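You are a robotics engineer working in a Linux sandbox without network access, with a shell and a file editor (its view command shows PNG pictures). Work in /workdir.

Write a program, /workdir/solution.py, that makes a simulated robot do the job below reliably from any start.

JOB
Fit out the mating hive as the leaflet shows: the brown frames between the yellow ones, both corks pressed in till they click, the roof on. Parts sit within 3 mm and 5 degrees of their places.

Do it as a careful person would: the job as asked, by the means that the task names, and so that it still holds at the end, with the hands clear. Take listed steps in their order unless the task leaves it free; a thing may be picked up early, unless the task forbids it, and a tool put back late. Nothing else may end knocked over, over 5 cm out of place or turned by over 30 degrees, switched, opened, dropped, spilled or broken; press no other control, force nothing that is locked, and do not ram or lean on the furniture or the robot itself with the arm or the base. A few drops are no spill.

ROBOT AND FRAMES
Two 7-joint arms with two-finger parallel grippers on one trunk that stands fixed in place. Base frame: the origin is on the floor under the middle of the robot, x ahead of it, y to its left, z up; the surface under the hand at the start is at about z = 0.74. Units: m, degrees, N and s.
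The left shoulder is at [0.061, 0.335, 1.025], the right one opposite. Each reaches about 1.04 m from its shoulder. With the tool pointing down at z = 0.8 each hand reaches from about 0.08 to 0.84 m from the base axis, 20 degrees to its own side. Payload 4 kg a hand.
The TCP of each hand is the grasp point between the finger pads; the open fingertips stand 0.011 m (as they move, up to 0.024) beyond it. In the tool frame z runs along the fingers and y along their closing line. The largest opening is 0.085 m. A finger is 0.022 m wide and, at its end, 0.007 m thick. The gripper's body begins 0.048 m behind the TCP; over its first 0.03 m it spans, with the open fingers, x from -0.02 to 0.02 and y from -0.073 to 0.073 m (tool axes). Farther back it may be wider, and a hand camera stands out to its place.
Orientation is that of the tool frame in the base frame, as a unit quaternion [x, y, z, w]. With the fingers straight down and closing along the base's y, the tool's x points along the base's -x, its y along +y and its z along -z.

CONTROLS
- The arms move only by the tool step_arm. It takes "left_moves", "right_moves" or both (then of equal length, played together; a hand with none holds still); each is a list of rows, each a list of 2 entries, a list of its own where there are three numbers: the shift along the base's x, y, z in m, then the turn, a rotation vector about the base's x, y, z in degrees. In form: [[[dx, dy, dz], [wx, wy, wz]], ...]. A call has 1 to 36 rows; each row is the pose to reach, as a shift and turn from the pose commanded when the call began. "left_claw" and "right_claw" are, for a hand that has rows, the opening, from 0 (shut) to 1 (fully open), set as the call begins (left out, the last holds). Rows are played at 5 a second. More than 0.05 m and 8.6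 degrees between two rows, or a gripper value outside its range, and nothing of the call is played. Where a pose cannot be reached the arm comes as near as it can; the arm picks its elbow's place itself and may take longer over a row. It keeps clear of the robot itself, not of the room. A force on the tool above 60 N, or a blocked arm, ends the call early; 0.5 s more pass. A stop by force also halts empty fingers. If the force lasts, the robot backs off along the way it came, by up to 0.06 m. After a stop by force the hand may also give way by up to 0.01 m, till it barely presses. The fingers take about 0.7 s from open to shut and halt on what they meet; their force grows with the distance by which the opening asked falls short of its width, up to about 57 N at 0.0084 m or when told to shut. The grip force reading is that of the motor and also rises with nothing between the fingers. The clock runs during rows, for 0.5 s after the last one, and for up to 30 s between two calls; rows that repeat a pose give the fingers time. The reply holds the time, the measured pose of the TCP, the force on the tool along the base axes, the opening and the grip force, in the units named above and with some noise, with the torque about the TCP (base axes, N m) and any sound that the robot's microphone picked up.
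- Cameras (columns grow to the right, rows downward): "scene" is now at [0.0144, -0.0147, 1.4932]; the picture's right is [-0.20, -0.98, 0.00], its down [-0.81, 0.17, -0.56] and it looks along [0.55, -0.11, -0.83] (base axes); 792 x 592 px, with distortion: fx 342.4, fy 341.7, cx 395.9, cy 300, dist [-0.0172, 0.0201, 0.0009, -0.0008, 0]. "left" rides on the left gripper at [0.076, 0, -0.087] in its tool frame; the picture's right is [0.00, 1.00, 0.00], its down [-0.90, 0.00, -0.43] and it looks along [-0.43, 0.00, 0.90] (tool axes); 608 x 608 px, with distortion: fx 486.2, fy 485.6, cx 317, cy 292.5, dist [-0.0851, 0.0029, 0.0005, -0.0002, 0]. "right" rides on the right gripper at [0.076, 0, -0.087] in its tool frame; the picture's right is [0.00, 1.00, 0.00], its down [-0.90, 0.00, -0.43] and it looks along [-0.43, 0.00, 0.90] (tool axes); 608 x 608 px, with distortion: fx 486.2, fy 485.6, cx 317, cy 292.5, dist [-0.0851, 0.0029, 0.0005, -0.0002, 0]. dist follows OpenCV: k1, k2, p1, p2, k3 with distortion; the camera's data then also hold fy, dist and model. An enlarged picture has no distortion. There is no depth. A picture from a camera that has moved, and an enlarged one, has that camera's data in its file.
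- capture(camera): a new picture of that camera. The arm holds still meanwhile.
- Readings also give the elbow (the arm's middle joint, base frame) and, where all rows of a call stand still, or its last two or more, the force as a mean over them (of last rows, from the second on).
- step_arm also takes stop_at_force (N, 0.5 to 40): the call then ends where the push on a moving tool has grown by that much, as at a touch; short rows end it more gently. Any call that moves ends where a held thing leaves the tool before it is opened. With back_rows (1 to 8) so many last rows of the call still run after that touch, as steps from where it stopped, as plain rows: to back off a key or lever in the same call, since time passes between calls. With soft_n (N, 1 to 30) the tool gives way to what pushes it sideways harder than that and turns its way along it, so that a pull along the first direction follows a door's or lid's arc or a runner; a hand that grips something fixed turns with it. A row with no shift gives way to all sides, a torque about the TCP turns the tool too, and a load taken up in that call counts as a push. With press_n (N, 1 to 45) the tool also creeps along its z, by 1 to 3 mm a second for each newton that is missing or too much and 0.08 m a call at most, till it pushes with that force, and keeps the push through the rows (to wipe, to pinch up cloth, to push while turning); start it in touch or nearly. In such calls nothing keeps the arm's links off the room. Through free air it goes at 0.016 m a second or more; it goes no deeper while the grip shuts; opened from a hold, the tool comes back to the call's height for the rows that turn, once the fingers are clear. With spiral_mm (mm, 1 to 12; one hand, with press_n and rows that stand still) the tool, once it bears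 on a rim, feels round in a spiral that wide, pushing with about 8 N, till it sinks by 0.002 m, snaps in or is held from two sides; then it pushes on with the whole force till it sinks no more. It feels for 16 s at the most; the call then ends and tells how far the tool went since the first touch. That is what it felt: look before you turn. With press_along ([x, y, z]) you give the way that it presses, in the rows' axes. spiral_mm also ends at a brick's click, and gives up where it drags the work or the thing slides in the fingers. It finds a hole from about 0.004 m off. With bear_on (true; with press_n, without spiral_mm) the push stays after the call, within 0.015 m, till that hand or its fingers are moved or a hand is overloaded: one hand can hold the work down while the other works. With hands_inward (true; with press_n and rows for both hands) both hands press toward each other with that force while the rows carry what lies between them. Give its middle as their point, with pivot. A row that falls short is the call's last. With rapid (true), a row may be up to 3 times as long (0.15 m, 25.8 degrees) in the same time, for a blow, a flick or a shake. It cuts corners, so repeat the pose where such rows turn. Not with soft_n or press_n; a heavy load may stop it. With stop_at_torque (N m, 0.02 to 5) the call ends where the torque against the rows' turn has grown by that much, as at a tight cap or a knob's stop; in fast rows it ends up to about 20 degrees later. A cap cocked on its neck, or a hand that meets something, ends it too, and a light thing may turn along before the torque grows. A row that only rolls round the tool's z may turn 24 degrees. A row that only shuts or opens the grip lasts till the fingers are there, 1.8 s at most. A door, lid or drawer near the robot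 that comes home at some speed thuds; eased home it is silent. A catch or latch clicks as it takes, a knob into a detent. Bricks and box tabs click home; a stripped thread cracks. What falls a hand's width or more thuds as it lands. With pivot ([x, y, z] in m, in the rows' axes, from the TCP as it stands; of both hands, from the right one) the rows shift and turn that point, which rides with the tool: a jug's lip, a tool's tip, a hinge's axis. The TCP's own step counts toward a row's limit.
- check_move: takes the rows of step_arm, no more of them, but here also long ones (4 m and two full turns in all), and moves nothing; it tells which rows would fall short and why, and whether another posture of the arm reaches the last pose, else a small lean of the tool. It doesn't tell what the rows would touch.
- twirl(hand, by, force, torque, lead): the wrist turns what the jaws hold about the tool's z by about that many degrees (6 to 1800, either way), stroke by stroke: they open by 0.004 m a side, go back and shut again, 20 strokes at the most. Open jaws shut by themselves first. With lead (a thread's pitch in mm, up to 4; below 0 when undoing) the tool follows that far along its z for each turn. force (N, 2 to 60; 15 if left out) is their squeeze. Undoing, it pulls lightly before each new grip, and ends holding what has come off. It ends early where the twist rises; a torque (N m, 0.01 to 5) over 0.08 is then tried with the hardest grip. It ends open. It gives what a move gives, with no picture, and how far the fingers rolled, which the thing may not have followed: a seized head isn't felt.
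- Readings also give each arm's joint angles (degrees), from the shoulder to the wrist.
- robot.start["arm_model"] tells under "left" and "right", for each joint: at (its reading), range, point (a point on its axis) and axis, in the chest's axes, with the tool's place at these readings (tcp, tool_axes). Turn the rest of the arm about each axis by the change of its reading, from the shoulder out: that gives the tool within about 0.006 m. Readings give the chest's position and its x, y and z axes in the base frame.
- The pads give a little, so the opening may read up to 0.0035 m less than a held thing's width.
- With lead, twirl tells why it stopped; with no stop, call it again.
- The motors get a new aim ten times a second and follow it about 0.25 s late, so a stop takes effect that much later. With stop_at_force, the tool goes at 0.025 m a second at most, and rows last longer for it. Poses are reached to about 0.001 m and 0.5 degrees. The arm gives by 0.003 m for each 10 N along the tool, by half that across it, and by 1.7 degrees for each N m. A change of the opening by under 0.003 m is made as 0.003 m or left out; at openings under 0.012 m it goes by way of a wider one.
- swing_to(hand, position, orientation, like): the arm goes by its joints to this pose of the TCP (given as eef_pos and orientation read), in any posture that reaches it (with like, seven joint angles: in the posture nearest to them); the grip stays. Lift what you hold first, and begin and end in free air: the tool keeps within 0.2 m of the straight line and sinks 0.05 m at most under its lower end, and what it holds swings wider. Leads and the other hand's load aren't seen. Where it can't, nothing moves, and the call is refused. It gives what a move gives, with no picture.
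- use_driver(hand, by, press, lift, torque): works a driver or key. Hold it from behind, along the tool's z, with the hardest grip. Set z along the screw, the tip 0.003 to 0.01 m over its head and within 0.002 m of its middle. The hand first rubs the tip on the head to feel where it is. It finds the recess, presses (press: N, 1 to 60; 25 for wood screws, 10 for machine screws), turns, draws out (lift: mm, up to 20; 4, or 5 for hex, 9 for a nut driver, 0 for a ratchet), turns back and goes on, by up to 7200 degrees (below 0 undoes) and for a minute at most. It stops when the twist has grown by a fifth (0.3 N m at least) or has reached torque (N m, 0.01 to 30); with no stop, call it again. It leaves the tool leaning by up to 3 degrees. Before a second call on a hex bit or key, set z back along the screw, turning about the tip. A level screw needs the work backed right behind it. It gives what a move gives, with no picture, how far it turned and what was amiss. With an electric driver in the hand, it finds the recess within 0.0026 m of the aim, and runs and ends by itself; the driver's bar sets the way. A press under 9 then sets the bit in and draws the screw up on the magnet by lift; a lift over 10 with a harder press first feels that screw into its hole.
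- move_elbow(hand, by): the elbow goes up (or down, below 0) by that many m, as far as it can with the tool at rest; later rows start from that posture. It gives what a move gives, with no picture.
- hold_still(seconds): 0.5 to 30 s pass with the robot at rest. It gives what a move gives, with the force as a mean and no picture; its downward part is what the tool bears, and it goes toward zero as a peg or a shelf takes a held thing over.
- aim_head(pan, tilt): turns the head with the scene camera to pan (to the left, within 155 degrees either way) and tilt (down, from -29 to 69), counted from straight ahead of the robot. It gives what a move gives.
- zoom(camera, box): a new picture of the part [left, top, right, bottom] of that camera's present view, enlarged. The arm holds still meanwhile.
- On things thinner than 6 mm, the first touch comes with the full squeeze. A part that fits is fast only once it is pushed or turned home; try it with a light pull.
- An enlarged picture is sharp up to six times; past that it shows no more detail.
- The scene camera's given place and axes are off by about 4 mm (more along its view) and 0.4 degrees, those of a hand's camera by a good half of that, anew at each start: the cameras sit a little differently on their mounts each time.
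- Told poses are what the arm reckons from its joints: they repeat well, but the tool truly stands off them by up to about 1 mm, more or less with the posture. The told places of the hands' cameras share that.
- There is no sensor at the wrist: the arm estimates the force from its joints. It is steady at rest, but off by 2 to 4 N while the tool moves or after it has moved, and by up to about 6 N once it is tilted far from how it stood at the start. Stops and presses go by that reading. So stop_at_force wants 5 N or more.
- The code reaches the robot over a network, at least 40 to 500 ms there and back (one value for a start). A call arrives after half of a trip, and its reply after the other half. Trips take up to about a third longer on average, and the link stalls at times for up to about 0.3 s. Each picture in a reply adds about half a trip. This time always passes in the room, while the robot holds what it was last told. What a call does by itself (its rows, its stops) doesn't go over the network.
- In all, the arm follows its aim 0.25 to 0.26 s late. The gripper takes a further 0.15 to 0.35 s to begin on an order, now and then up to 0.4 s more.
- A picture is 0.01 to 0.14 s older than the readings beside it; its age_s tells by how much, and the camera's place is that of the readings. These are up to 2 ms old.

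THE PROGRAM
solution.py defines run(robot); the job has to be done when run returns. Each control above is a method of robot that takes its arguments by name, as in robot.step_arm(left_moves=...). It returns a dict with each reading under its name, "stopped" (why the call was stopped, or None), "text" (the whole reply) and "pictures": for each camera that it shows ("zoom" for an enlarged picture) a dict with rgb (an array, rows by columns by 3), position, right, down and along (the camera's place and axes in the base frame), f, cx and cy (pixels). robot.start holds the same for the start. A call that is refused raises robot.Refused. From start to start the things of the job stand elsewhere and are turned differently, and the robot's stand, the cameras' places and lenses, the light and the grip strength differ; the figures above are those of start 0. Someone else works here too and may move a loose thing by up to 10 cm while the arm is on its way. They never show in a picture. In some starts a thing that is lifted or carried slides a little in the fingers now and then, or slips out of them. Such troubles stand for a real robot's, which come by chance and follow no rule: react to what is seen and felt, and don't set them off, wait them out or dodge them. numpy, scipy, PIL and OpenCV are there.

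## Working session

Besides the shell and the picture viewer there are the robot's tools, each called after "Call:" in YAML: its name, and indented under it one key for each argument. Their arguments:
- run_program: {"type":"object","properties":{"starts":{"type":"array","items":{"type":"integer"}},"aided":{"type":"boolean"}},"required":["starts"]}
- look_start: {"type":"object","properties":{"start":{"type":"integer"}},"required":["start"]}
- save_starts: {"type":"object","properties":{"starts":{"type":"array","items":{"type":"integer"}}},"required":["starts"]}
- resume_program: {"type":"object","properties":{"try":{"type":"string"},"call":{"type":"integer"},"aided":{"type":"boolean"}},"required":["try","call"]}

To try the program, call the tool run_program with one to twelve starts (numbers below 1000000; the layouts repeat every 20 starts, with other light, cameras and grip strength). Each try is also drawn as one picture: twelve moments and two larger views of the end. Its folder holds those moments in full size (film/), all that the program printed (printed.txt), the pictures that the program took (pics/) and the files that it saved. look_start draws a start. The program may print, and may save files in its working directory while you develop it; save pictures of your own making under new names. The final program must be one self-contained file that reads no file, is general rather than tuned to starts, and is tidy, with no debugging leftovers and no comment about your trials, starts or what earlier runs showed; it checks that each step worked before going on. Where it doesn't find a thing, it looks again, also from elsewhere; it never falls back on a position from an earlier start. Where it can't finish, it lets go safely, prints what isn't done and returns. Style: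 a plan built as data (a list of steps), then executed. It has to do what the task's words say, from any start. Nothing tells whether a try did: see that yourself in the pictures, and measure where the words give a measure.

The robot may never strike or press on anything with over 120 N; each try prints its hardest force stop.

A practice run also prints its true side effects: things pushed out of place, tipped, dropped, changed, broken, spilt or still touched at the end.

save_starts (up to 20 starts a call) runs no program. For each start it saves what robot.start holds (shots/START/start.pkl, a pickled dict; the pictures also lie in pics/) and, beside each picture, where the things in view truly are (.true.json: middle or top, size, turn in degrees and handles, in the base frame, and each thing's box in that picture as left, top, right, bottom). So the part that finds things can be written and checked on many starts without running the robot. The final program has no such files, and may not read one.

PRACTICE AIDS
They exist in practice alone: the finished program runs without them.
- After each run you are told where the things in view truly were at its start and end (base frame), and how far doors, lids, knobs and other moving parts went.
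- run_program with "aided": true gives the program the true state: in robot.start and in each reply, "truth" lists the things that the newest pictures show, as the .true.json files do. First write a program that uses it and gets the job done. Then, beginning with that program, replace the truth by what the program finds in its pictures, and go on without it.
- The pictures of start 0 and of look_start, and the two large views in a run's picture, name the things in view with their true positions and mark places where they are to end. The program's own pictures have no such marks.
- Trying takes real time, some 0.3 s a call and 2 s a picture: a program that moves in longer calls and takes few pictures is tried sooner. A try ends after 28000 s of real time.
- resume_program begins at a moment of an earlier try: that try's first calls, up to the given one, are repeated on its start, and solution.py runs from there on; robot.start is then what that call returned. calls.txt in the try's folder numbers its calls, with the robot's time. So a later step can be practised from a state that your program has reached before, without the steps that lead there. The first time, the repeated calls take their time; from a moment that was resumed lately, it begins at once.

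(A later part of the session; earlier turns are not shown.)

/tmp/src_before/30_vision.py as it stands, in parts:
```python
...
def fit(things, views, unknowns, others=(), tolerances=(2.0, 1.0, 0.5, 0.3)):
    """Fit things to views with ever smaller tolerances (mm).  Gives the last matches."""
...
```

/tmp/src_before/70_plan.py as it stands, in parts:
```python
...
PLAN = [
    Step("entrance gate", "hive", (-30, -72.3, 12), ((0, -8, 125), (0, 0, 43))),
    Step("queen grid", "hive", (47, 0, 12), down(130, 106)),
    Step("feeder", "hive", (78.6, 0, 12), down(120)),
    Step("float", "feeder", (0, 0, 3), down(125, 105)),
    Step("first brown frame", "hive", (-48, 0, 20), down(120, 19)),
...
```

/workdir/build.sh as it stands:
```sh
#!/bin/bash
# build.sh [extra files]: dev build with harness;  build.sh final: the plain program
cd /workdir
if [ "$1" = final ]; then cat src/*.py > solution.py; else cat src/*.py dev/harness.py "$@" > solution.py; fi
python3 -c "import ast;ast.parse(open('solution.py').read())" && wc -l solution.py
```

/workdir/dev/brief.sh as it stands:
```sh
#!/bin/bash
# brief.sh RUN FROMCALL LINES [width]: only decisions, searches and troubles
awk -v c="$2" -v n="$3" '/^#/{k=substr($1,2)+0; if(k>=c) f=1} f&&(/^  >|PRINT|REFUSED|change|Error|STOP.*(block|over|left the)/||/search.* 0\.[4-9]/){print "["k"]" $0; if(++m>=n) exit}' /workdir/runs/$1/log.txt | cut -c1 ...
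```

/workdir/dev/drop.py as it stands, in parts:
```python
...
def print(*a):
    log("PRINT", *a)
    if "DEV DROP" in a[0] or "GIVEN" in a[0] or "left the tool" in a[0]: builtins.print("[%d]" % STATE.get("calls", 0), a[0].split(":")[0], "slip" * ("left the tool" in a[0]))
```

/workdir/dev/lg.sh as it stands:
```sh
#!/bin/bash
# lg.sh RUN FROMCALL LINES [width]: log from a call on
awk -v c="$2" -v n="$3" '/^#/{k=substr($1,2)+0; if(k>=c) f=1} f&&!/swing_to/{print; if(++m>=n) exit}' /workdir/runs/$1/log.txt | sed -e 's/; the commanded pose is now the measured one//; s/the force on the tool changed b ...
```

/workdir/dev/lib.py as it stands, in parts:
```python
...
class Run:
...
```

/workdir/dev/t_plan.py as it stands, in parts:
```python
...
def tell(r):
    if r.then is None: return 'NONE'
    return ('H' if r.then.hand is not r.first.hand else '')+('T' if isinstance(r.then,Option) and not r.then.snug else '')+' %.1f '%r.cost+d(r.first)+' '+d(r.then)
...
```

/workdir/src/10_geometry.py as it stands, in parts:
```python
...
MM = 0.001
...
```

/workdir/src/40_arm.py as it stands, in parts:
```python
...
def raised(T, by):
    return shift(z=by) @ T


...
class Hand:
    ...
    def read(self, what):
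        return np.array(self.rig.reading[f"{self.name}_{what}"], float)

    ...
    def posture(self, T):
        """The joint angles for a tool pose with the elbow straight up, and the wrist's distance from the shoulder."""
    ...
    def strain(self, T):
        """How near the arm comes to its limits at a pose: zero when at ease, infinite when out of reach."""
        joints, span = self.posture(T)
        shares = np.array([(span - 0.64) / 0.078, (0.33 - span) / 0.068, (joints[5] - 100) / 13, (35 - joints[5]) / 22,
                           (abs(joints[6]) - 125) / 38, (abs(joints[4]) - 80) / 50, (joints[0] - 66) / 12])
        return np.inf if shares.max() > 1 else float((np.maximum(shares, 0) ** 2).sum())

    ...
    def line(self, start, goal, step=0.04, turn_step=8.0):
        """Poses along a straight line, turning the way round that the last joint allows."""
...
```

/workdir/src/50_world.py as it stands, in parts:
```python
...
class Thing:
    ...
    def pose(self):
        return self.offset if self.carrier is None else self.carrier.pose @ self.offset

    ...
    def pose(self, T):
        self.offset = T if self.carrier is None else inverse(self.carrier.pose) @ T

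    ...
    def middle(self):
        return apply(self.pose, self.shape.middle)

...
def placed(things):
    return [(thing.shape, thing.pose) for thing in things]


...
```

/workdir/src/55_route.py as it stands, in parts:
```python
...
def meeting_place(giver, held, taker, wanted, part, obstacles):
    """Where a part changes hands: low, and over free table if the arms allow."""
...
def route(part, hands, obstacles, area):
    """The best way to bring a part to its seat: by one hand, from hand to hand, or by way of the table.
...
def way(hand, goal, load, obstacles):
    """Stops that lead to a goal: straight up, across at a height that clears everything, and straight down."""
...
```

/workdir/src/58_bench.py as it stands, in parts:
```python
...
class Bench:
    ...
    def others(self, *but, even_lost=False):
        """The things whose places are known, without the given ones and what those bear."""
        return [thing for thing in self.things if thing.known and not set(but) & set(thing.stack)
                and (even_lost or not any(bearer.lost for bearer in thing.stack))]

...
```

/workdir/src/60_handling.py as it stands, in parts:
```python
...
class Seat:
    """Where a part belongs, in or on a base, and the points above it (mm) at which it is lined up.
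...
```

View /workdir/runs/024_start201/film.png

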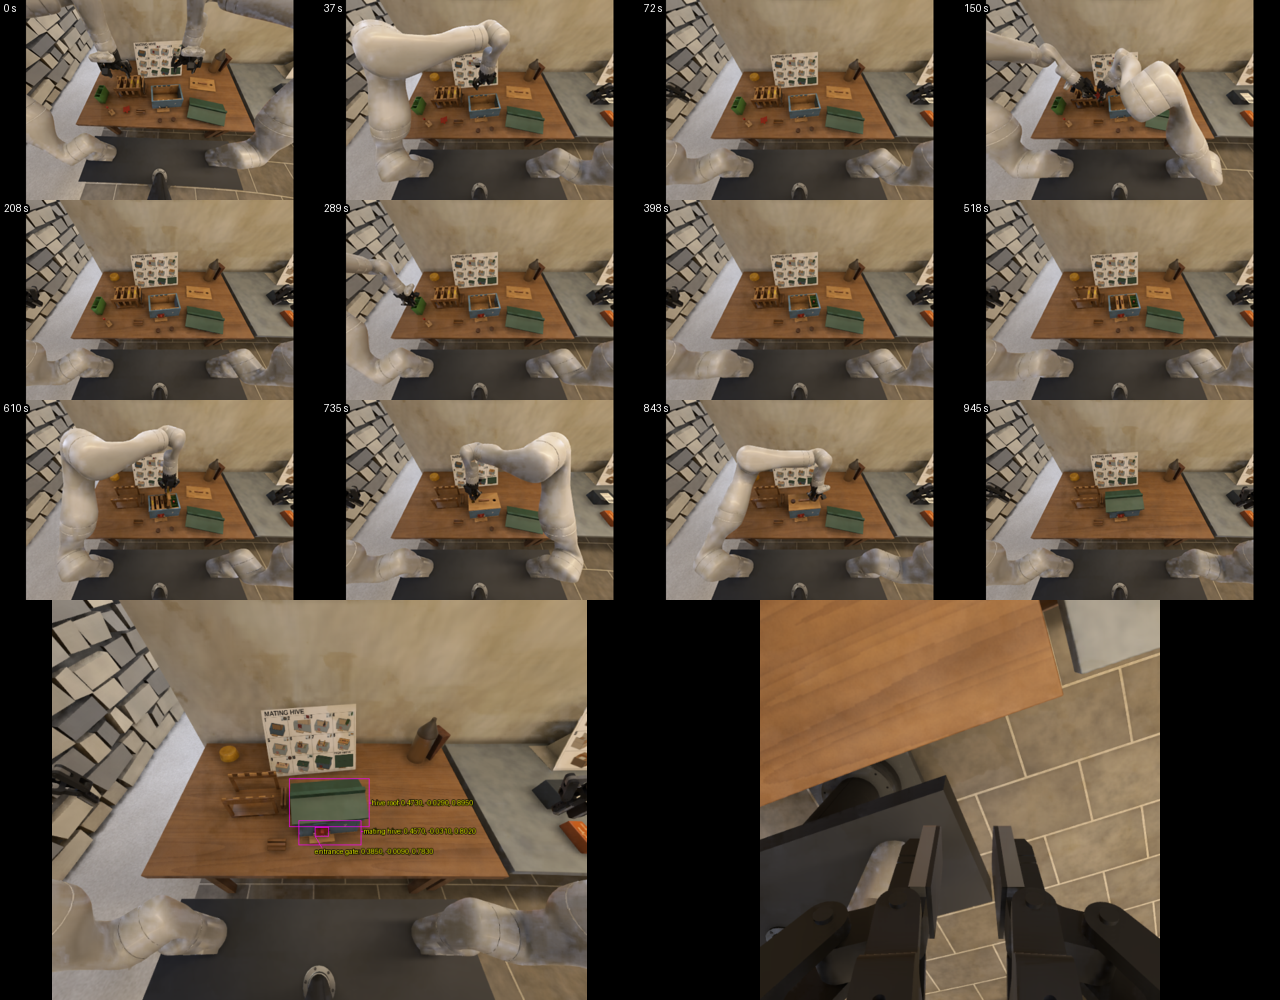

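```bash
cd /workdir && cp solution.py /workdir/dev/final_024.py && ls runs/024_start201 runs/024_start201/film && cat runs/024_start201/printed.txt | cut -c1-200 | tail
```

```text
runs/024_start201:
calls.txt
film
film.png
pics
printed.txt
solution.py

runs/024_start201/film:
00_0s.png
01_37s.png
02_72s.png
03_150s.png
04_208s.png
05_289s.png
06_398s.png
07_518s.png
08_610s.png
09_735s.png
10_843s.png
11_945s.png
The hive is fitted out.
```

```bash
cd /workdir && cat /tmp/cfg.py; echo 'DROP_P = 0.35' > /tmp/cfg.py && ./build.sh dev/drop.py /tmp/cfg.py
```

```text
DROP_P = 0.6
2651 solution.py
```

Call:
run_program:
  starts: [122,123,126,128,132,135]
  aided: true

```text
start 122: the program ran to its end; ended at 1232 s after 505 calls; force stops 0; side effects: mh frame is still touched; picture: runs/025_start122/film.png
truly, at the start (base frame, m): mating hive middle [0.612, 0.02, 0.802], turned -100.0 degrees; foundation frame middle [0.685, 0.354, 0.811], turned -96.0 degrees; comb frame middle [0.695, 0.454, 0.811], turned -96.0 degrees; comb frame middle [0.69, 0.404, 0.811], turned -96.0 degrees; foundation frame middle [0.68, 0.304, 0.811], turned -96.0 degrees; queen grid middle [0.676, 0.263, 0.807], turned -96.0 degrees; syrup feeder middle [0.52, 0.361, 0.79], turned -112.0 degrees; feeder float middle [0.409, 0.355, 0.791], turned -121.0 degrees; entrance gate middle [0.426, 0.122, 0.745], turned -67.0 degrees; crown board middle [0.692, -0.302, 0.752], turned 81.0 degrees; hive roof middle [0.472, -0.299, 0.781], turned -96.0 degrees; feed hole cork middle [0.447, 0.025, 0.751], turned -58.0 degrees; feed hole cork middle [0.448, -0.102, 0.751], turned -84.0 degrees; gate rest middle [0.46, 0.215, 0.753], turned -90.0 degrees; frame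 holder middle [0.686, 0.364, 0.802], turned -96.0 degrees
truly, at the end (base frame, m): mating hive middle [0.612, 0.021, 0.802], turned -100.0 degrees; foundation frame middle [0.455, 0.081, 1.02], turned 155.0 degrees; comb frame middle [0.637, 0.066, 0.811], turned -100.0 degrees; comb frame middle [0.63, 0.029, 0.811], turned -100.0 degrees; foundation frame middle [0.665, 0.336, 0.811], turned -96.0 degrees; syrup feeder middle [0.613, -0.059, 0.802], turned -100.0 degrees; entrance gate middle [0.55, 0.062, 0.783], turned -100.0 degrees; crown board middle [0.692, -0.302, 0.752], turned 81.0 degrees; hive roof middle [0.472, -0.299, 0.781], turned -96.0 degrees; feed hole cork middle [0.449, 0.024, 0.751], turned -59.0 degrees; feed hole cork middle [0.448, -0.102, 0.751], turned -84.0 degrees; gate rest middle [0.456, 0.218, 0.753], turned -96.0 degrees
[58] entrance gate 
[166] feeder 
[356] first yellow frame 
[449] GIVEN UP first yellow frame 
[460] GIVEN UP second yellow frame 
[465] GIVEN UP crown board 
[465] GIVEN UP first cork 
[465] GIVEN UP second cork 
[465] GIVEN UP roof

start 123: the program ran to its end; ended at 2545 s after 1102 calls; force stops 0; side effects: none; picture: runs/025_start123/film.png
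truly, at the start (base frame, m): mating hive middle [0.451, -0.072, 0.802], turned -91.0 degrees; foundation frame middle [0.593, 0.232, 0.811], turned -87.0 degrees; comb frame middle [0.587, 0.332, 0.811], turned -87.0 degrees; comb frame middle [0.59, 0.282, 0.811], turned -87.0 degrees; foundation frame middle [0.596, 0.182, 0.811], turned -87.0 degrees; queen grid middle [0.599, 0.141, 0.807], turned -87.0 degrees; syrup feeder middle [0.327, 0.403, 0.79], turned 151.0 degrees; feeder float middle [0.359, 0.244, 0.791], turned 109.0 degrees; entrance gate middle [0.296, -0.014, 0.745], turned 148.0 degrees; crown board middle [0.712, -0.338, 0.752], turned -180.0 degrees; hive roof middle [0.36, -0.377, 0.781], turned -90.0 degrees; feed hole cork middle [0.276, -0.085, 0.751], turned -83.0 degrees; feed hole cork middle [0.301, -0.185, 0.751], turned -121.0 degrees; gate rest middle [0.36, 0.115, 0.753], turned -90.0 degrees; frame holder middle [0.593, 0.242, 0.802], turned -87.0 degrees
truly, at the end (base frame, m): mating hive middle [0.442, -0.103, 0.802], turned -91.0 degrees; queen grid middle [0.623, 0.011, 0.743], turned -103.0 degrees; entrance gate middle [0.374, -0.072, 0.783], turned -91.0 degrees; hive roof middle [0.458, -0.103, 0.895], turned -91.0 degrees; feed hole cork middle [0.359, -0.142, 0.756], turned -62.0 degrees
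[58] entrance gate 
[171] queen grid 
[331] GIVEN UP queen grid 
[377] float 
[509] second brown frame 
[568] first yellow frame 
[627] second yellow frame 
[798] second cork 
[926] GIVEN UP second cork 
[946] roof

start 126: the program ran to its end; ended at 2047 s after 827 calls; force stops 0; side effects: none; picture: runs/025_start126/film.png
truly, at the start (base frame, m): mating hive middle [0.482, -0.115, 0.802], turned -92.0 degrees; foundation frame middle [0.601, 0.194, 0.811], turned -117.0 degrees; comb frame middle [0.646, 0.283, 0.811], turned -117.0 degrees; comb frame middle [0.623, 0.238, 0.811], turned -117.0 degrees; foundation frame middle [0.578, 0.149, 0.811], turned -117.0 degrees; queen grid middle [0.559, 0.112, 0.807], turned -117.0 degrees; syrup feeder middle [0.402, 0.257, 0.79], turned 176.0 degrees; feeder float middle [0.308, -0.024, 0.791], turned 124.0 degrees; entrance gate middle [0.329, 0.158, 0.745], turned -81.0 degrees; crown board middle [0.731, -0.439, 0.752], turned 2.0 degrees; hive roof middle [0.403, -0.413, 0.781], turned -78.0 degrees; feed hole cork middle [0.327, -0.155, 0.751], turned -113.0 degrees; feed hole cork middle [0.322, -0.215, 0.751], turned 134.0 degrees; frame holder middle [0.605, 0.203, 0.802], turned -117.0 degrees; gate rest middle [0.36, 0.065, 0.753], turned -90.0 degrees; leaflet middle [0.836, -0.104, 0.873], turned -90.0 degrees
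truly, at the end (base frame, m): mating hive middle [0.483, -0.114, 0.802], turned -92.0 degrees; entrance gate middle [0.415, -0.083, 0.783], turned -92.0 degrees; hive roof middle [0.499, -0.115, 0.895], turned 88.0 degrees
[54] entrance gate slip
[86] entrance gate 
[192] queen grid 
[333] first brown frame 
[392] second brown frame 
[486] first yellow frame 
[603] first cork 
[746] roof

start 128: the program ran to its end; ended at 1317 s after 632 calls; force stops 0; side effects: none; picture: runs/025_start128/film.png
truly, at the start (base frame, m): mating hive middle [0.511, -0.135, 0.802], turned -78.0 degrees; foundation frame middle [0.57, 0.157, 0.811], turned -84.0 degrees; comb frame middle [0.56, 0.257, 0.811], turned -84.0 degrees; comb frame middle [0.565, 0.207, 0.811], turned -84.0 degrees; foundation frame middle [0.575, 0.107, 0.811], turned -84.0 degrees; queen grid middle [0.579, 0.066, 0.807], turned -84.0 degrees; syrup feeder middle [0.562, 0.349, 0.79], turned 85.0 degrees; feeder float middle [0.372, 0.39, 0.791], turned -172.0 degrees; entrance gate middle [0.423, 0.249, 0.745], turned -106.0 degrees; crown board middle [0.617, -0.484, 0.752], turned 81.0 degrees; hive roof middle [0.366, -0.465, 0.781], turned 86.0 degrees; feed hole cork middle [0.314, -0.165, 0.751], turned -179.0 degrees; feed hole cork middle [0.34, -0.248, 0.751], turned 20.0 degrees; frame holder middle [0.569, 0.167, 0.802], turned -84.0 degrees; gate rest middle [0.36, 0.065, 0.753], turned -90.0 degrees
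truly, at the end (base frame, m): mating hive middle [0.511, -0.134, 0.802], turned -78.0 degrees; entrance gate middle [0.438, -0.119, 0.783], turned -78.0 degrees; crown board middle [0.526, -0.131, 0.876], turned 102.0 degrees; hive roof middle [0.527, -0.13, 0.895], turned -78.0 degrees; feed hole cork middle [0.509, -0.054, 0.876], turned -38.0 degrees
[58] entrance gate 
[192] float 
[343] first yellow frame 
[458] crown board

start 132: the program ran to its end; ended at 7155 s after 1584 calls; force stops 0; side effects: mh feeder on the floor; mh gate on the floor; picture: runs/025_start132/film.png
truly, at the start (base frame, m): mating hive middle [0.587, -0.077, 0.802], turned -85.0 degrees; foundation frame middle [0.692, 0.208, 0.811], turned -70.0 degrees; comb frame middle [0.657, 0.302, 0.811], turned -70.0 degrees; comb frame middle [0.675, 0.255, 0.811], turned -70.0 degrees; foundation frame middle [0.709, 0.161, 0.811], turned -70.0 degrees; queen grid middle [0.723, 0.122, 0.807], turned -70.0 degrees; syrup feeder middle [0.454, 0.215, 0.79], turned -77.0 degrees; feeder float middle [0.42, 0.023, 0.791], turned 24.0 degrees; entrance gate middle [0.441, 0.354, 0.745], turned 8.0 degrees; crown board middle [0.695, -0.421, 0.752], turned 94.0 degrees; hive roof middle [0.496, -0.367, 0.781], turned -92.0 degrees; feed hole cork middle [0.446, -0.047, 0.751], turned 24.0 degrees; feed hole cork middle [0.385, -0.135, 0.751], turned -155.0 degrees; gate rest middle [0.46, 0.115, 0.753], turned -90.0 degrees; frame holder middle [0.688, 0.218, 0.802], turned -70.0 degrees
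truly, at the end (base frame, m): mating hive middle [0.587, -0.077, 0.802], turned -85.0 degrees; feeder float middle [0.42, 0.023, 0.791], turned 24.0 degrees; entrance gate middle [0.313, 0.387, 0.011], turned 157.0 degrees; crown board middle [0.602, -0.074, 0.876], turned -84.0 degrees; hive roof middle [0.603, -0.076, 0.895], turned 96.0 degrees; feed hole cork middle [0.61, -0.153, 0.876], turned 102.0 degrees; feed hole cork middle [0.595, 0.005, 0.876], turned 40.0 degrees
[58] entrance gate 
[671] GIVEN UP entrance gate 
[719] feeder 
[1279] GIVEN UP feeder 
[1279] GIVEN UP float 
[1411] crown board

start 135: the program ran to its end; ended at 1355 s after 642 calls; force stops 0; side effects: none; picture: runs/025_start135/film.png
truly, at the start (base frame, m): mating hive middle [0.489, -0.063, 0.802], turned -96.0 degrees; foundation frame middle [0.571, 0.195, 0.811], turned -82.0 degrees; comb frame middle [0.556, 0.294, 0.811], turned -82.0 degrees; comb frame middle [0.563, 0.245, 0.811], turned -82.0 degrees; foundation frame middle [0.578, 0.146, 0.811], turned -82.0 degrees; queen grid middle [0.584, 0.105, 0.807], turned -82.0 degrees; syrup feeder middle [0.344, 0.237, 0.79], turned -25.0 degrees; feeder float middle [0.519, 0.409, 0.791], turned -111.0 degrees; entrance gate middle [0.302, 0.399, 0.745], turned -69.0 degrees; crown board middle [0.583, -0.384, 0.752], turned -82.0 degrees; hive roof middle [0.309, -0.397, 0.781], turned -86.0 degrees; feed hole cork middle [0.262, -0.073, 0.751], turned 121.0 degrees; feed hole cork middle [0.328, -0.041, 0.751], turned -85.0 degrees; frame holder middle [0.569, 0.205, 0.802], turned -82.0 degrees; gate rest middle [0.31, 0.115, 0.753], turned -90.0 degrees; leaflet middle [0.803, -0.026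, 0.873], turned -93.0 degrees
truly, at the end (base frame, m): mating hive middle [0.489, -0.063, 0.802], turned -96.0 degrees; entrance gate middle [0.424, -0.026, 0.783], turned -96.0 degrees; crown board middle [0.504, -0.063, 0.876], turned -96.0 degrees; hive roof middle [0.506, -0.064, 0.895], turned 84.0 degrees; feed hole cork middle [0.512, 0.016, 0.876], turned -155.0 degrees; feed hole cork middle [0.496, -0.142, 0.876], turned 3.0 degrees
[153] feeder 
[211] float 
[289] first brown frame 
[599] roof
```

```bash
cd /workdir && echo 122 && dev/brief.sh 025_start122 354 40 190
```

```text
122
[356]PRINT first yellow frame: DEV DROP
[358]   change 837 marks (754,231,748) (746,429,829)
[363]   search157 anyhow first yellow frame 0.65 (755,214,772) yaw 170 up(-0.90,0.00,-0.45) e(0.1,-0.6,-0.4)/0.4 39.4s
[363]   search157 anyhow first yellow frame 0.65 (755,214,772) yaw -10 up(0.90,-0.00,-0.45) e(0.1,-0.6,-0.4)/0.4 32.3s
[366]   search158 at first yellow frame 0.68 (755,214,772) yaw -10 up(0.90,-0.00,-0.44) e(-0.0,-0.5,-0.3)/0.3 0.2s
[366]   search158 anyhow first yellow frame 0.68 (755,214,772) yaw 170 up(-0.90,0.00,-0.44) e(-0.0,-0.5,-0.3)/0.3 31.2s
[366]  > slide frame holder left cost 20.0 (-15, -66, 112) tilt 0 strain 0.1 crowd 0.0 drop 0 swivel 0
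[386]  > take first yellow frame right cost 8.9 (0, 0, 4) tilt 65 strain 1.8 crowd 0.4 drop 0 swivel 0
[401]PRINT first yellow frame: the first yellow frame is not where it was
[411]   change 2887 marks (671,422,792) (769,253,744) (806,542,793)
[416]   search167 anyhow first yellow frame 0.52 (746,225,770) yaw -9 up(0.91,0.00,-0.41) e(-0.1,-0.5,-0.4)/0.6 33.0s
[419]   search168 at first yellow frame 0.52 (746,225,770) yaw -9 up(0.91,0.00,-0.41) e(-0.4,-0.5,-0.1)/0.7 0.3s
[419]   search168 anyhow first yellow frame 0.52 (746,225,770) yaw 171 up(-0.91,-0.00,-0.41) e(-0.4,-0.5,-0.1)/0.7 31.6s
[419]  > take first yellow frame right cost 9.9 (0, 45, 8) tilt 66 strain 2.9 crowd 0.0 drop 0 swivel 0
[441]  > hand_over
[445]REFUSED move_elbow was refused: 0.4088713535131968 is not a number from -0.4 to 0.4
[445]REFUSED step_arm was refused: row 1 steps farther than a row can; nothing moved
[445]PRINT first yellow frame: step_arm was refused: row 1 steps farther than a row can; nothing moved
[446]  > hand_over
[447]REFUSED move_elbow was refused: 0.5394119409117772 is not a number from -0.4 to 0.4
[447]REFUSED step_arm was refused: row 1 steps farther than a row can; nothing moved
[447]PRINT first yellow frame: step_arm was refused: row 1 steps farther than a row can; nothing moved
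[447]  > hand_over
[448]REFUSED move_elbow was refused: 0.5395193932305804 is not a number from -0.4 to 0.4
[448]REFUSED step_arm was refused: row 1 steps farther than a row can; nothing moved
[448]PRINT first yellow frame: step_arm was refused: row 1 steps farther than a row can; nothing moved
[448]  > hand_over
[449]REFUSED move_elbow was refused: 0.5378663246394256 is not a number from -0.4 to 0.4
[449]REFUSED step_arm was refused: row 1 steps farther than a row can; nothing moved
[449]PRINT first yellow frame: step_arm was refused: row 1 steps farther than a row can; nothing moved
[449]PRINT GIVEN UP first yellow frame
[449]  > set_aside
[450]REFUSED move_elbow was refused: 0.5373665243004649 is not a number from -0.4 to 0.4
[450]REFUSED step_arm was refused: row 1 steps farther than a row can; nothing moved
[450]PRINT second yellow frame: step_arm was refused: row 1 steps farther than a row can; nothing moved
[450]  > set_aside
[451]REFUSED move_elbow was refused: 0.5372530372013452 is not a number from -0.4 to 0.4
[451]REFUSED step_arm was refused: row 1 steps farther than a row can; nothing moved
[451]PRINT second yellow frame: step_arm was refused: row 1 steps farther than a row can; nothing moved
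[451]  > set_aside
```

```bash
cd /workdir && echo 123 && dev/brief.sh 025_start123 169 42 170; echo; dev/brief.sh 025_start123 796 36 170
```

```text
123
[171]PRINT queen grid: DEV DROP
[173]   change 520 marks (660,43,744) (565,276,790)
[178]   search57 on_table queen grid 0.64 (657,25,743) yaw -74 up(-1.00,-0.00,0.02) e(7.1,2.1,0.0)/-1.0 3.4s
[178]   search57 on_table queen grid 0.83 (649,23,744) yaw -70 up(-1.00,0.00,0.02) e(-0.7,-0.2,0.9)/2.7 3.3s
[178]   search57 at queen grid 0.84 (649,23,744) yaw -67 up(-1.00,0.00,0.03) e(-0.8,-0.2,1.2)/5.9 0.1s
[181]   search58 on_table queen grid 0.79 (649,22,744) yaw -70 up(-1.00,0.00,0.02) e(-1.0,-0.5,1.0)/3.3 4.5s
[181]   search58 at queen grid 0.80 (649,22,744) yaw -62 up(-1.00,0.01,0.03) e(-1.1,-0.5,1.3)/10.7 0.3s
[181]  > take queen grid right cost 6.6 (0, 35, 104) tilt 11 strain 2.6 crowd 0.0 drop 0 swivel 0
[197]#197 t424 R n1 d(0.0,0.0,0.0) claw=0.11 at(636,-37,771) err(3.1,-0.5,7.5) 0.5deg F(-1,3,0) gap9.9 STOP stopped in row 1 (right hand): the held thing left the tool; t
[199]PRINT queen grid: the fingers did not close on it
[200]  > take queen grid right cost 8.7 (0, 35, 104) tilt 11 strain 4.6 crowd 0.0 drop 0 swivel 0
[214]#214 t458 R n1 d(0.0,0.0,0.0) claw=0.11 at(634,-31,771) err(2.0,-0.1,7.3) 0.3deg F(-1,1,0) gap7.7 STOP stopped in row 1 (right hand): the held thing left the tool; t
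[216]PRINT queen grid: the fingers did not close on it
[217]  > slide queen grid left cost 6.6 (2, 0, 55) tilt 1 strain 2.4 crowd 0.0 drop 0 swivel 0
[236]  > take queen grid right cost 6.6 (0, -35, 104) tilt 11 strain 3.1 crowd 0.0 drop 0 swivel 0
[256]PRINT queen grid: the fingers did not close on it
[257]  > take queen grid right cost 8.6 (0, -35, 104) tilt 11 strain 5.1 crowd 0.0 drop 0 swivel 0
[270]#270 t566 R n17 d(-2.0,5.4,-30.4) force=8.0 at(666,-9,768) err(1.1,-0.2,5.4) 0.4deg F(-1,0,2) gap21.1 STOP stopped in row 17 (right hand): the force on the tool chan
[271]#271 t568 R n1 d(0.0,0.0,0.0) claw=0.11 at(667,-10,771) err(1.3,-1.1,3.6) 0.6deg F(-0,1,0) gap7.7 STOP stopped in row 1 (right hand): the held thing left the tool; t
[273]PRINT queen grid: the fingers did not close on it
[274]  > take queen grid right cost 9.6 (0, 35, 104) tilt 11 strain 5.5 crowd 0.0 drop 0 swivel 0
[287]#287 t601 R n17 d(-1.4,5.8,-30.0) force=8.0 at(600,-29,768) err(0.3,-0.7,5.1) 0.2deg F(-0,1,1) gap20.8 STOP stopped in row 17 (right hand): the force on the tool cha
[288]#288 t602 R n1 d(0.0,0.0,0.0) claw=0.11 at(601,-30,771) err(1.4,-1.0,3.3) 0.4deg F(-0,2,0) gap8.4 STOP stopped in row 1 (right hand): the held thing left the tool; t
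[290]PRINT queen grid: the fingers did not close on it
[291]  > slide queen grid left cost 7.0 (2, 0, 55) tilt 1 strain 3.1 crowd 0.0 drop 0 swivel 0
[310]   search77 on_table queen grid 0.80 (621,6,744) yaw -105 up(-1.00,-0.00,0.02) e(-0.2,-0.9,0.6)/-0.8 0.5s
[310]  > take queen grid right cost 8.7 (0, -35, 104) tilt 11 strain 5.0 crowd 0.7 drop 0 swivel 0
[330]PRINT queen grid: the fingers did not close on it
[331]PRINT GIVEN UP queen grid
[331]  > take feeder left cost 0.1 (0, 30.1, 92) tilt 8 strain 0.0 crowd 0.0 drop 0 swivel 0
[337]   search83 on_table feeder 0.54 (326,402,790) yaw -29 up(0.00,-0.00,1.00) e(-1.2,-1.4,-0.1)/0.1 0.6s
[341]   search86 on_table feeder 0.52 (326,402,790) yaw 151 up(-0.00,0.00,1.00) e(-1.3,-0.8,-0.1)/0.2 1.0s
[346]  > put feeder left cost 0.1 (0, 30.1, 92) tilt 8 strain 0.1 crowd 0.0 drop 0 swivel 0
[354]  > take float left cost 0.2 (0, 0, 94.5) tilt 10 strain 0.0 crowd 0.0 drop 0 swivel 0
[372]  > put float left cost 0.2 (0, 0, 94.5) tilt 9 strain 0.1 crowd 0.2 drop 0 swivel 0
[377]PRINT float: DEV DROP
[379]   change 311 marks (485,103,742)
[384]   search107 anyhow float 0.51 (495,113,760) yaw -20 up(-1.00,-0.01,0.02) e(-1.4,3.6,1.7)/-38.5 33.5s
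[384]   search107 anyhow float 0.54 (495,113,760) yaw -6 up(-1.00,-0.01,0.02) e(-1.4,3.6,1.7)/-24.6 34.2s
[387]   search108 at float 0.52 (496,109,759) yaw 40 up(-1.00,0.01,0.03) e(0.1,0.1,1.5)/20.7 0.2s
[387]   search108 anyhow float 0.52 (496,109,759) yaw 38 up(-1.00,0.01,0.03) e(0.1,0.1,1.5)/19.4 26.7s
[387]  > slide hive left cost 4.1 (0, -66, 118) tilt 0 strain 0.0 crowd 0.0 drop 0 swivel 0

[798]PRINT second cork: DEV DROP
[800]   change 211 marks (371,-138,745)
[805]   search235 on_table second cork 0.60 (359,-141,756) yaw 119 up(-0.99,0.13,-0.00) e(0.4,0.7,0.5) 1.9s
[805]   search235 on_table second cork 0.59 (359,-141,756) yaw 119 up(-0.99,0.13,-0.00) e(0.3,0.7,0.5) 1.7s
[805]   search235 at second cork 0.61 (359,-141,758) yaw 130 up(-0.99,0.13,-0.03) e(-0.3,0.7,1.7) 0.1s
[808]   search236 on_table second cork 0.58 (359,-141,757) yaw 117 up(-0.99,0.13,0.00) e(0.1,0.5,0.6) 2.3s
[808]   search236 at second cork 0.60 (359,-141,758) yaw 124 up(-0.99,0.13,-0.01) e(-0.1,0.7,1.6) 0.2s
[808]   search236 anyhow second cork 0.60 (359,-141,758) yaw 123 up(-0.99,0.13,-0.01) e(-0.1,0.7,1.6) 7.7s
[808]  > slide hive left cost 4.8 (0, -66, 118) tilt 0 strain 0.0 crowd 0.0 drop 0 swivel 0
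[819]#819 t1849 L n36 d(-1.2,-0.0,-123.7) force=8.0 at(391,-101,896) err(0.1,0.6,3.6) 0.3deg F(-0,4,3) gap23.9 j(24,52,-58,77,45,75,7) STOP stopped in row 36 (left hand):
[819]PRINT second cork: the hand met something on its way down
[820]  > slide hive left cost 4.8 (0, -66, 118) tilt 0 strain 0.0 crowd 0.0 drop 0 swivel 0
[833]#833 t1886 L n16 d(0.1,0.7,-24.9) force=8.0 at(395,-102,896) err(3.7,-0.4,29.8) 1.3deg F(-1,1,4) gap23.9 STOP stopped in row 8 (left hand): the force on the tool cha
[835]PRINT second cork: the fingers met something on their way down
[836]  > slide hive left cost 4.8 (0, -66, 118) tilt 0 strain 0.0 crowd 0.0 drop 0 swivel 0
[849]#849 t1928 L n16 d(0.4,0.7,-24.9) force=8.0 at(392,-102,896) err(0.4,-0.9,30.1) 0.8deg F(0,2,3) gap23.9 STOP stopped in row 6 (left hand): the force on the tool chan
[851]PRINT second cork: the fingers met something on their way down
[852]  > slide hive left cost 4.8 (0, -66, 118) tilt 0 strain 0.0 crowd 0.0 drop 0 swivel 0
[865]#865 t1970 L n16 d(-0.1,1.1,-24.9) force=8.0 at(392,-102,896) err(0.8,-1.5,30.1) 0.5deg F(-1,1,2) gap23.9 STOP stopped in row 5 (left hand): the force on the tool ch
[867]PRINT second cork: the fingers met something on their way down
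[868]  > slide hive left cost 4.8 (0, -66, 118) tilt 0 strain 0.0 crowd 0.0 drop 0 swivel 0
[881]#881 t2012 L n16 d(0.3,0.4,-25.0) force=8.0 at(392,-102,896) err(0.5,-0.5,30.1) 0.5deg F(-0,3,4) gap23.9 STOP stopped in row 5 (left hand): the force on the tool cha
[883]PRINT second cork: the fingers met something on their way down
[884]  > slide hive left cost 4.8 (0, -66, 118) tilt 0 strain 0.0 crowd 0.0 drop 0 swivel 0
[893]#893 t2048 L n36 d(-0.1,-0.3,-123.4) force=8.0 at(391,-101,896) err(0.3,0.8,3.6) 0.4deg F(-0,3,2) gap23.9 j(24,53,-59,77,45,75,7) STOP stopped in row 36 (left hand):
[893]PRINT second cork: the hand met something on its way down
[894]  > slide hive left cost 4.8 (0, -66, 118) tilt 0 strain 0.0 crowd 0.0 drop 0 swivel 0
[907]#907 t2088 L n16 d(0.1,0.4,-25.0) force=8.0 at(392,-102,896) err(0.6,-0.2,30.2) 0.6deg F(-0,2,3) gap23.9 STOP stopped in row 5 (left hand): the force on the tool cha
[909]PRINT second cork: the fingers met something on their way down
[910]  > slide hive left cost 4.8 (0, -66, 118) tilt 0 strain 0.0 crowd 0.0 drop 0 swivel 0
[923]#923 t2130 L n16 d(0.5,0.8,-25.0) force=8.0 at(391,-103,896) err(0.2,-1.1,30.1) 0.6deg F(-1,1,2) gap23.9 STOP stopped in row 5 (left hand): the force on the tool cha
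[925]PRINT second cork: the fingers met something on their way down
[926]PRINT GIVEN UP second cork
[926]  > take roof right cost 0.1 (0, 0, 76) tilt 0 strain 0.1 crowd 0.0 drop 0 swivel 0
[941]  > put roof right cost 0.0 (0, 0, 76) tilt 0 strain 0.0 crowd 0.0 drop 0 swivel 0
[946]PRINT roof: DEV DROP
```

```bash
cd /workdir && dev/lg.sh 025_start122 386 50 200 | grep -v "search\|change" | head -48
```

```text
#386 t1037 L n9 d(0.0,0.0,80.0)  at(608,417,972) err(0.4,0.1,0.6) 0.1deg F(-0,2,0) gap23.6
   fit163 tol1.5 frame holder 0.55 mv0.5/0.2 e(0.4,-1.3,0.2)/0.2
===== first yellow frame cpu 527
  > take first yellow frame right cost 8.9 (0, 0, 4) tilt 65 strain 1.8 crowd 0.4 drop 0 swivel 0
#390 t1044 L n17 d(-327.2,133.4,148.6)  at(279,550,1120) err(-0.9,0.0,0.2) 0.0deg F(2,2,0) gap23.6 j(-25,-1,20,94,0,87,25)
#394 t1049 R n1 d(0.0,0.0,0.0) claw=0.35 at(280,-550,1120) err(-0.3,-0.3,0.0) 0.0deg F(2,-0,1) gap30.0
#395 t1050 R n4 d(51.6,99.9,-24.1)  at(332,-450,1096) err(-0.1,0.1,-0.3) 0.1deg F(0,-1,2) gap30.0 j(-51,-9,-25,106,-2,74,19)
#396 t1053 R n4 d(68.8,133.2,-32.1)  at(400,-317,1064) err(-0.5,-1.0,0.1) 0.3deg F(2,-1,2) gap30.0 j(-45,-10,-52,112,8,57,-1)
#397 t1055 R n4 d(68.9,133.4,-32.1)  at(470,-183,1032) err(0.4,-0.0,-0.3) 0.1deg F(2,-0,3) gap30.0 j(-11,18,-65,110,57,66,-52)
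#398 t1056 R n4 d(68.7,133.2,-32.1)  at(538,-50,999) err(0.1,-0.3,-0.8) 0.3deg F(1,-3,1) gap30.0 j(17,36,-54,101,81,75,-56)
#399 t1058 R n4 d(68.8,133.3,-32.0)  at(607,82,967) err(-0.3,-1.2,-0.4) 0.3deg F(2,-2,2) gap30.0 j(31,50,-46,87,100,74,-45)
#400 t1059 R n4 d(68.9,133.4,-32.0)  at(675,216,936) err(-0.7,-0.5,0.4) 0.4deg F(3,-4,2) gap30.0 j(39,64,-40,66,113,65,-27)
#401 t1060 R n1 d(0.1,0.1,-0.1)  at(676,216,935) err(-0.2,-0.4,-0.3) 0.2deg F(3,-4,0) gap30.0
   fit164 tol1.5 first yellow frame 0.20 mv4.9/3.2 e(12.5,-9.4,-0.8)/2.7
   fit165 tol4 first yellow frame 0.24 mv8.7/2.2 e(11.8,-3.3,1.4)/-0.1
PRINT first yellow frame: the first yellow frame is not where it was
===== first yellow frame cpu 528
#404 t1064 R n4 d(-51.6,-100.0,24.1)  at(624,116,959) err(0.3,0.1,-0.6) 0.2deg F(2,-2,3) gap30.0 j(33,54,-44,83,104,73,-41)
#405 t1066 R n4 d(-68.9,-133.3,32.2)  at(555,-17,991) err(-0.3,0.3,-0.7) 0.5deg F(2,-2,2) gap30.0 j(21,40,-53,99,87,75,-55)
#406 t1067 R n4 d(-68.8,-133.3,32.2)  at(486,-150,1024) err(-0.7,-0.0,0.0) 0.3deg F(2,-2,1) gap30.0 j(-2,23,-63,109,65,69,-55)
#407 t1069 R n4 d(-68.7,-133.3,32.1)  at(418,-283,1056) err(0.2,0.5,-0.2) 0.0deg F(2,-0,0) gap30.0 j(-50,-7,-67,113,16,54,-11)
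#408 t1072 R n4 d(-68.9,-133.4,32.1)  at(349,-416,1088) err(0.6,0.5,-0.2) 0.2deg F(1,0,2) gap30.0 j(-50,-11,-31,108,-1,69,16)
#409 t1073 R n4 d(-68.9,-133.4,32.1)  at(280,-551,1120) err(0.3,-0.8,0.4) 0.3deg F(1,0,1) gap30.0 j(-59,0,-13,93,-0,87,26)
#410 t1074 R n1 d(-0.1,0.2,-0.1)  at(280,-550,1120) err(0.2,0.2,0.4) 0.2deg F(2,-1,1) gap30.0
#415 t1082 L n13 d(392.0,-128.3,-9.9)  at(672,421,1110) err(0.9,-0.5,-0.2) 0.0deg F(-0,2,2) gap23.6 j(-5,28,7,61,-4,71,3)
#416 t1084 L n1 d(0.0,0.0,0.0) claw=1.0 at(672,422,1111) err(0.3,-0.1,0.6) 0.2deg F(-0,2,2) gap85.3
   fit166 tol1.5 frame holder 0.56 mv0.5/0.1 e(0.2,-0.9,0.1)/0.2
#419 t1118 L n10 d(55.3,-230.7,-151.9)  at(727,191,958) err(0.3,-0.3,0.1) 0.1deg F(-0,2,1) gap85.3 j(33,56,30,43,3,79,-79)
===== first yellow frame cpu 638
  > take first yellow frame right cost 9.9 (0, 45, 8) tilt 66 strain 2.9 crowd 0.0 drop 0 swivel 0
#422 t1154 L n17 d(-447.1,359.2,161.6)  at(280,550,1120) err(0.1,0.1,0.1) 0.2deg F(0,1,0) gap85.3 j(-3,-2,42,94,1,87,24)
#426 t1159 R n1 d(0.0,0.0,0.0) claw=0.35 at(280,-550,1120) err(0.3,0.1,-0.1) 0.0deg F(0,-2,0) gap30.0
#427 t1161 R n4 d(52.0,101.5,-26.0)  at(332,-449,1095) err(0.3,-0.6,0.4) 0.3deg F(2,-1,2) gap30.0 j(-48,-9,-25,105,2,74,14)
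#428 t1163 R n4 d(69.3,135.4,-34.7)  at(402,-313,1060) err(-0.0,-0.3,0.1) 0.1deg F(2,-1,2) gap30.0 j(-39,-3,-57,110,21,62,-18)
#429 t1165 R n4 d(69.3,135.4,-34.7)  at(470,-178,1024) err(-0.6,0.0,-1.2) 0.2deg F(2,-2,1) gap30.0 j(3,24,-56,105,58,77,-55)
#430 t1166 R n4 d(69.4,135.3,-34.4)  at(540,-43,990) err(-0.2,-0.3,-0.7) 0.1deg F(3,-1,1) gap30.0 j(26,42,-48,92,78,86,-53)
#431 t1168 R n4 d(69.3,135.4,-34.5)  at(609,92,956) err(-0.8,-0.7,0.1) 0.3deg F(2,-2,3) gap30.0 j(40,58,-40,72,94,86,-37)
#432 t1170 R n4 d(52.1,101.6,-26.0)  at(662,195,930) err(0.4,0.2,0.3) 0.1deg F(2,-4,2) gap30.0 j(48,69,-35,52,104,78,-20)
   fit169 tol1.5 first yellow frame 0.66 mv0.6/0.1 e(-0.5,-0.1,-0.5)/0.8
#435 t1180 R n36 d(-0.1,0.3,-124.0) force=8.0 at(662,195,807) err(0.3,0.4,0.8) 0.2deg F(3,-2,1) gap30.0 j(50,80,-31,51,108,75,-30)
#436 t1181 R n1 d(-0.1,-0.1,-1.6) force=8.0 at(662,195,804) err(0.3,0.1,-0.5) 0.2deg F(4,-2,2) gap30.0
   fit170 tol1.5 first yellow frame 0.80 mv1.4/0.5 e(0.7,-0.8,-0.7)/-0.2
```

```bash
cd /workdir && dev/lg.sh 025_start132 52 9 170; dev/lg.sh 025_start132 712 10 170; grep "^cpu" runs/025*/log.txt; ls -la --time-style=full-iso runs/025*/log.txt | cut -c30-
```

```text
#52 t123 L n1 d(0.0,0.0,0.0) claw=0.0 at(440,361,768) err(-0.2,-0.3,0.2) 0.2deg F(-2,0,2) gap50.0
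#53 t125 L n7 d(0.0,0.0,40.0)  at(440,361,807) err(-0.1,0.2,-0.4) 0.2deg F(-1,-1,-2) gap50.0
===== entrance gate cpu 36
  > hand_over
#54 t128 L n6 d(-17.2,-69.7,120.0)  at(422,291,928) err(-0.9,-0.3,0.5) 0.3deg F(-1,-1,1) gap50.0 j(-14,18,0,115,-30,55,-63)
#55 t129 L n3 d(-25.6,-104.5,-0.1) claw=0.76 at(397,187,928) err(-0.2,-0.2,0.1) 0.3deg F(-0,-1,2) gap65.6 {'heard': 'thud'}
#56 t130 L n1 d(0.0,0.0,0.0) claw=0.77 at(397,187,928) err(0.0,0.2,0.2) 0.2deg F(-0,-1,2) gap65.6 {'heard': 'thud'}
#57 t131 L n4 d(0.0,0.0,0.0)  at(397,187,928) err(0.0,0.2,0.3) 0.2deg F(-0,-1,2) gap65.6
#58 t133 L n1 d(0.0,0.0,0.0) claw=0.0 at(397,187,928) err(0.0,0.2,0.2) 0.1deg F(-0,-1,2) gap0.0
#712 t4021 R n16 d(-0.8,3.1,-24.2) force=8.0 at(425,205,848) err(-0.4,0.3,-0.2) 0.4deg F(1,2,-1) gap14.4
#713 t4023 R n1 d(0.0,0.0,0.0) claw=0.0 at(425,205,848) err(-0.3,0.3,0.0) 0.2deg F(1,0,-2) gap4.0
#714 t4025 R n7 d(0.0,0.0,40.0)  at(425,204,888) err(-0.4,-0.3,0.6) 0.2deg F(2,1,-3) gap4.0
===== feeder cpu 5931
  > put feeder right cost 0.2 (0, 30.1, 92) tilt 8 strain 0.0 crowd 0.1 drop 0 swivel 0
#715 t4026 R n3 d(0.0,0.0,108.0)  at(425,204,996) err(-0.5,-0.3,0.3) 0.2deg F(-1,1,-2) gap4.0
#716 t4028 R n3 d(15.6,-36.3,71.9) claw=0.22 at(441,168,1068) err(0.1,-0.5,0.3) 0.2deg F(1,1,-1) gap18.8 {'heard': 'thud'}
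#717 t4028 R n1 d(0.0,0.0,0.0) claw=0.22 at(441,168,1067) err(0.0,-0.1,-0.4) 0.2deg F(1,1,-0) gap18.8 {'heard': 'thud, thud'}
#718 t4030 R n4 d(0.0,0.0,0.0)  at(441,168,1068) err(0.0,-0.1,-0.2) 0.1deg F(1,1,-0) gap18.8
#719 t4031 R n1 d(0.0,0.0,0.0) claw=0.0 at(441,168,1068) err(0.0,-0.0,-0.2) 0.1deg F(1,1,-0) gap0.0
runs/025_start122/log.txt:cpu 643 s
runs/025_start123/log.txt:cpu 914 s
runs/025_start126/log.txt:cpu 1062 s
runs/025_start128/log.txt:cpu 349 s
runs/025_start132/log.txt:cpu 7573 s
runs/025_start135/log.txt:cpu 447 s
49 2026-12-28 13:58:49.591684678 +0000 runs/025_start122/log.txt
38 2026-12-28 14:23:02.705598564 +0000 runs/025_start123/log.txt
39 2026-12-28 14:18:06.928271632 +0000 runs/025_start126/log.txt
77 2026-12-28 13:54:27.737363556 +0000 runs/025_start128/log.txt
14 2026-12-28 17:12:09.389441699 +0000 runs/025_start132/log.txt
05 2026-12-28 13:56:51.575128601 +0000 runs/025_start135/log.txt
```

```bash
cd /workdir && dev/lg.sh 025_start122 437 22 200 | grep -v "search\|change"; grep -n "move_elbow" runs/025_*/log.txt | grep -v REFUSED | wc -l; grep -h -B1 -A1 "^#.*move_elbow" runs/025_start12[3568]/log.txt runs/025_start135/log.txt | sed 's/.*\(at([^)]*)\).*\(j(.*\)/\1 \2/' | cut -c1-100 | head -30
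```

```text
#439 t1187 R n17 d(23.6,-4.4,-10.2) force=8.0 at(685,190,794) err(-0.1,-0.1,0.4) 0.4deg F(3,-3,2) gap30.0
#440 t1188 R n1 d(0.0,0.0,0.0) claw=0.0 at(685,190,795) err(-0.2,0.1,0.7) 0.4deg F(3,-3,2) gap18.0
#441 t1191 R n12 d(0.0,0.0,150.1)  at(685,191,944) err(0.3,0.3,-0.1) 0.3deg F(3,-2,2) gap18.0 j(47,69,-34,49,103,76,-17)
===== first yellow frame cpu 638
  > hand_over
#442 t1194 R n4 d(-48.2,-32.9,-0.1)  at(637,159,944) err(-0.3,1.2,-0.7) 0.3deg F(3,-2,1) gap18.0
#443 t1196 R n4 d(-64.2,-44.1,-0.0)  at(572,113,944) err(-0.5,-0.2,-0.5) 0.4deg F(2,-4,2) gap18.0
#444 t1198 R n4 d(-64.1,-43.9,-0.1)  at(509,69,944) err(0.3,-0.8,0.0) 0.2deg F(1,-4,2) gap18.0
#445 t1200 R n4 d(-64.3,-43.7,-0.2)  at(464,40,944) err(20.0,14.1,-0.0) 9.4deg F(0,-3,1) gap18.0
REFUSED move_elbow was refused: 0.4088713535131968 is not a number from -0.4 to 0.4
REFUSED step_arm was refused: row 1 steps farther than a row can; nothing moved
PRINT first yellow frame: step_arm was refused: row 1 steps farther than a row can; nothing moved
#446 t1202 R n4 d(0.0,0.0,49.0)  at(465,39,992) err(0.5,-0.8,-0.8) 0.3deg F(2,-5,0) gap18.0
===== first yellow frame cpu 639
  > hand_over
#447 t1205 R n4 d(-59.0,-54.0,120.0)  at(444,21,1034) err(38.6,34.9,-78.4) 0.2deg F(2,-3,2) gap18.0 j(59,124,126,145,143,118,-175)
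REFUSED move_elbow was refused: 0.5394119409117772 is not a number from -0.4 to 0.4
REFUSED step_arm was refused: row 1 steps farther than a row can; nothing moved
PRINT first yellow frame: step_arm was refused: row 1 steps farther than a row can; nothing moved
===== first yellow frame cpu 640
  > hand_over
#448 t1206 R n4 d(-70.9,-64.7,122.6)  at(444,20,1036) err(71.2,64.6,-120.8) 0.0deg F(-0,-3,1) gap18.0 j(59,124,126,145,143,118,-175)
3
#90 t227 R n4 d(-9.5,1.7,6.9)  at(457,127,964) err(0.2,-0.1,0.5) 0.3deg F(-0,1,-3) gap18.0
#91 t229 move_elbow right
#92 t231 R n4 d(-9.5,1.7,6.9)  at(448,129,970) err(0.1,0.1,-0.4) 0.1deg F(-2,1,-1) gap18.0
--
at(380,190,948) j(-92,-63,-106,92,-5,81,-99)
#116 t403 move_elbow left
#117 t404 L n2 d(9.0,-32.8,-15.5)  at(389,157,934) err(-0.2,0.5,0.5) 0.1deg F(0,5,-0) gap62.4
--
#422 t1198 L n4 d(-71.5,47.8,-11.3)  at(468,149,982) err(0.6,0.5,0.4) 0.2deg F(2,-1,0) gap18.0
#423 t1202 move_elbow left
#424 t1203 L n2 d(-18.0,11.8,-2.8)  at(450,160,980) err(-0.4,0.4,0.3) 0.3deg F(2,-2,1) gap18.0
```

```bash
cd /workdir && sed -n '443,447p' runs/025_start122/calls.txt | cut -c1-420; cat > /tmp/t.py <<'E'
exec(open('/workdir/dev/lib.py').read())
import re,ast
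R=Run('025_start122'); p=[p for p in R.pics if p['call']<=439][-1]; R.rig.reading=p['reading']; h=R.rig.hands[1]
T=h.pose.copy(); T[:3,3]=(0.685,0.191,0.944); print(h.posture(T)[0].round(), h.read('joint angles'))
for l in open(R.dir+'/calls.txt').read().split('\n')[440:448]: print(l[:100])
E
python3 /tmp/t.py 2>&1 | tail -12
```

```text
443 1195.5 s step_arm
444 1198.1 s step_arm
445 1200.5 s step_arm
446 1202.5 s step_arm
447 1204.6 s step_arm
[ 59.  65.  -0.  50.  75.  62. -16.] [ 49.8  80.3 -30.7  50.5 107.7  75.2 -30. ]
441 1191.2 s step_arm
442 1193.9 s step_arm
443 1195.5 s step_arm
444 1198.1 s step_arm
445 1200.5 s step_arm
446 1202.5 s step_arm
447 1204.6 s step_arm
448 1206.5 s step_arm
```

```bash
cd /workdir && cat > /tmp/t.py <<'E'
exec(open('/workdir/dev/t_plan.py').read().split("if __name__")[0])
R=Run('025_start122'); b,things,V=R.fit(171); p=things[0]; rig=R.rig; th={t.name:t for t in b.things}
for st in PLAN: th[st.part].seat=Seat(th[st.base],pose(np.array(st.place)*MM),st.way_in)
b.area=ConvexHull([t.middle[:2] for t in b.things if t.name!='leaflet']).equations
r=route(p,rig.hands,placed(b.others(p)),b.area); print(tell(r))
o=r.first; h=o.hand; h.grip=o; T=raised(o.tool,0.15); p.carrier=h; p.offset=o.in_hand
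rig.reading['right_eef_pos']=T[:3,3]; rig.reading['right_orientation']=Rotation.from_matrix(T[:3,:3]).as_quat(); h.aim=T; rig.reading['right_finger_gap']=0.018
r=route(p,rig.hands,placed(b.others(p)),b.area); print(tell(r))
meet=meeting_place(h,o.grasp,r.then.hand,r.then.grasp,p,placed(b.others(p)))
stops=[T]+way(h,meet@o.grasp.tool,[(p.shape,p.offset)],placed(b.others(p)))
for k,U in enumerate([U for a,c in zip(stops,stops[1:]) for U in h.line(a,c)]):
    j,s=h.posture(U); print(k,(U[:3,3]*1000).round(),U[:3,2].round(2),j.round(),'%.2f %.1f'%(s,h.strain(U)))
E
python3 /tmp/t.py 2>&1 | tail -32
```

```text
Traceback (most recent call last):
  File "/tmp/t.py", line 2, in <module>
    R=Run('025_start122'); b,things,V=R.fit(171); p=things[0]; rig=R.rig; th={t.name:t for t in b.things}
                                      ~~~~~^^^^^
  File "<string>", line 59, in fit
IndexError: list index out of range
```

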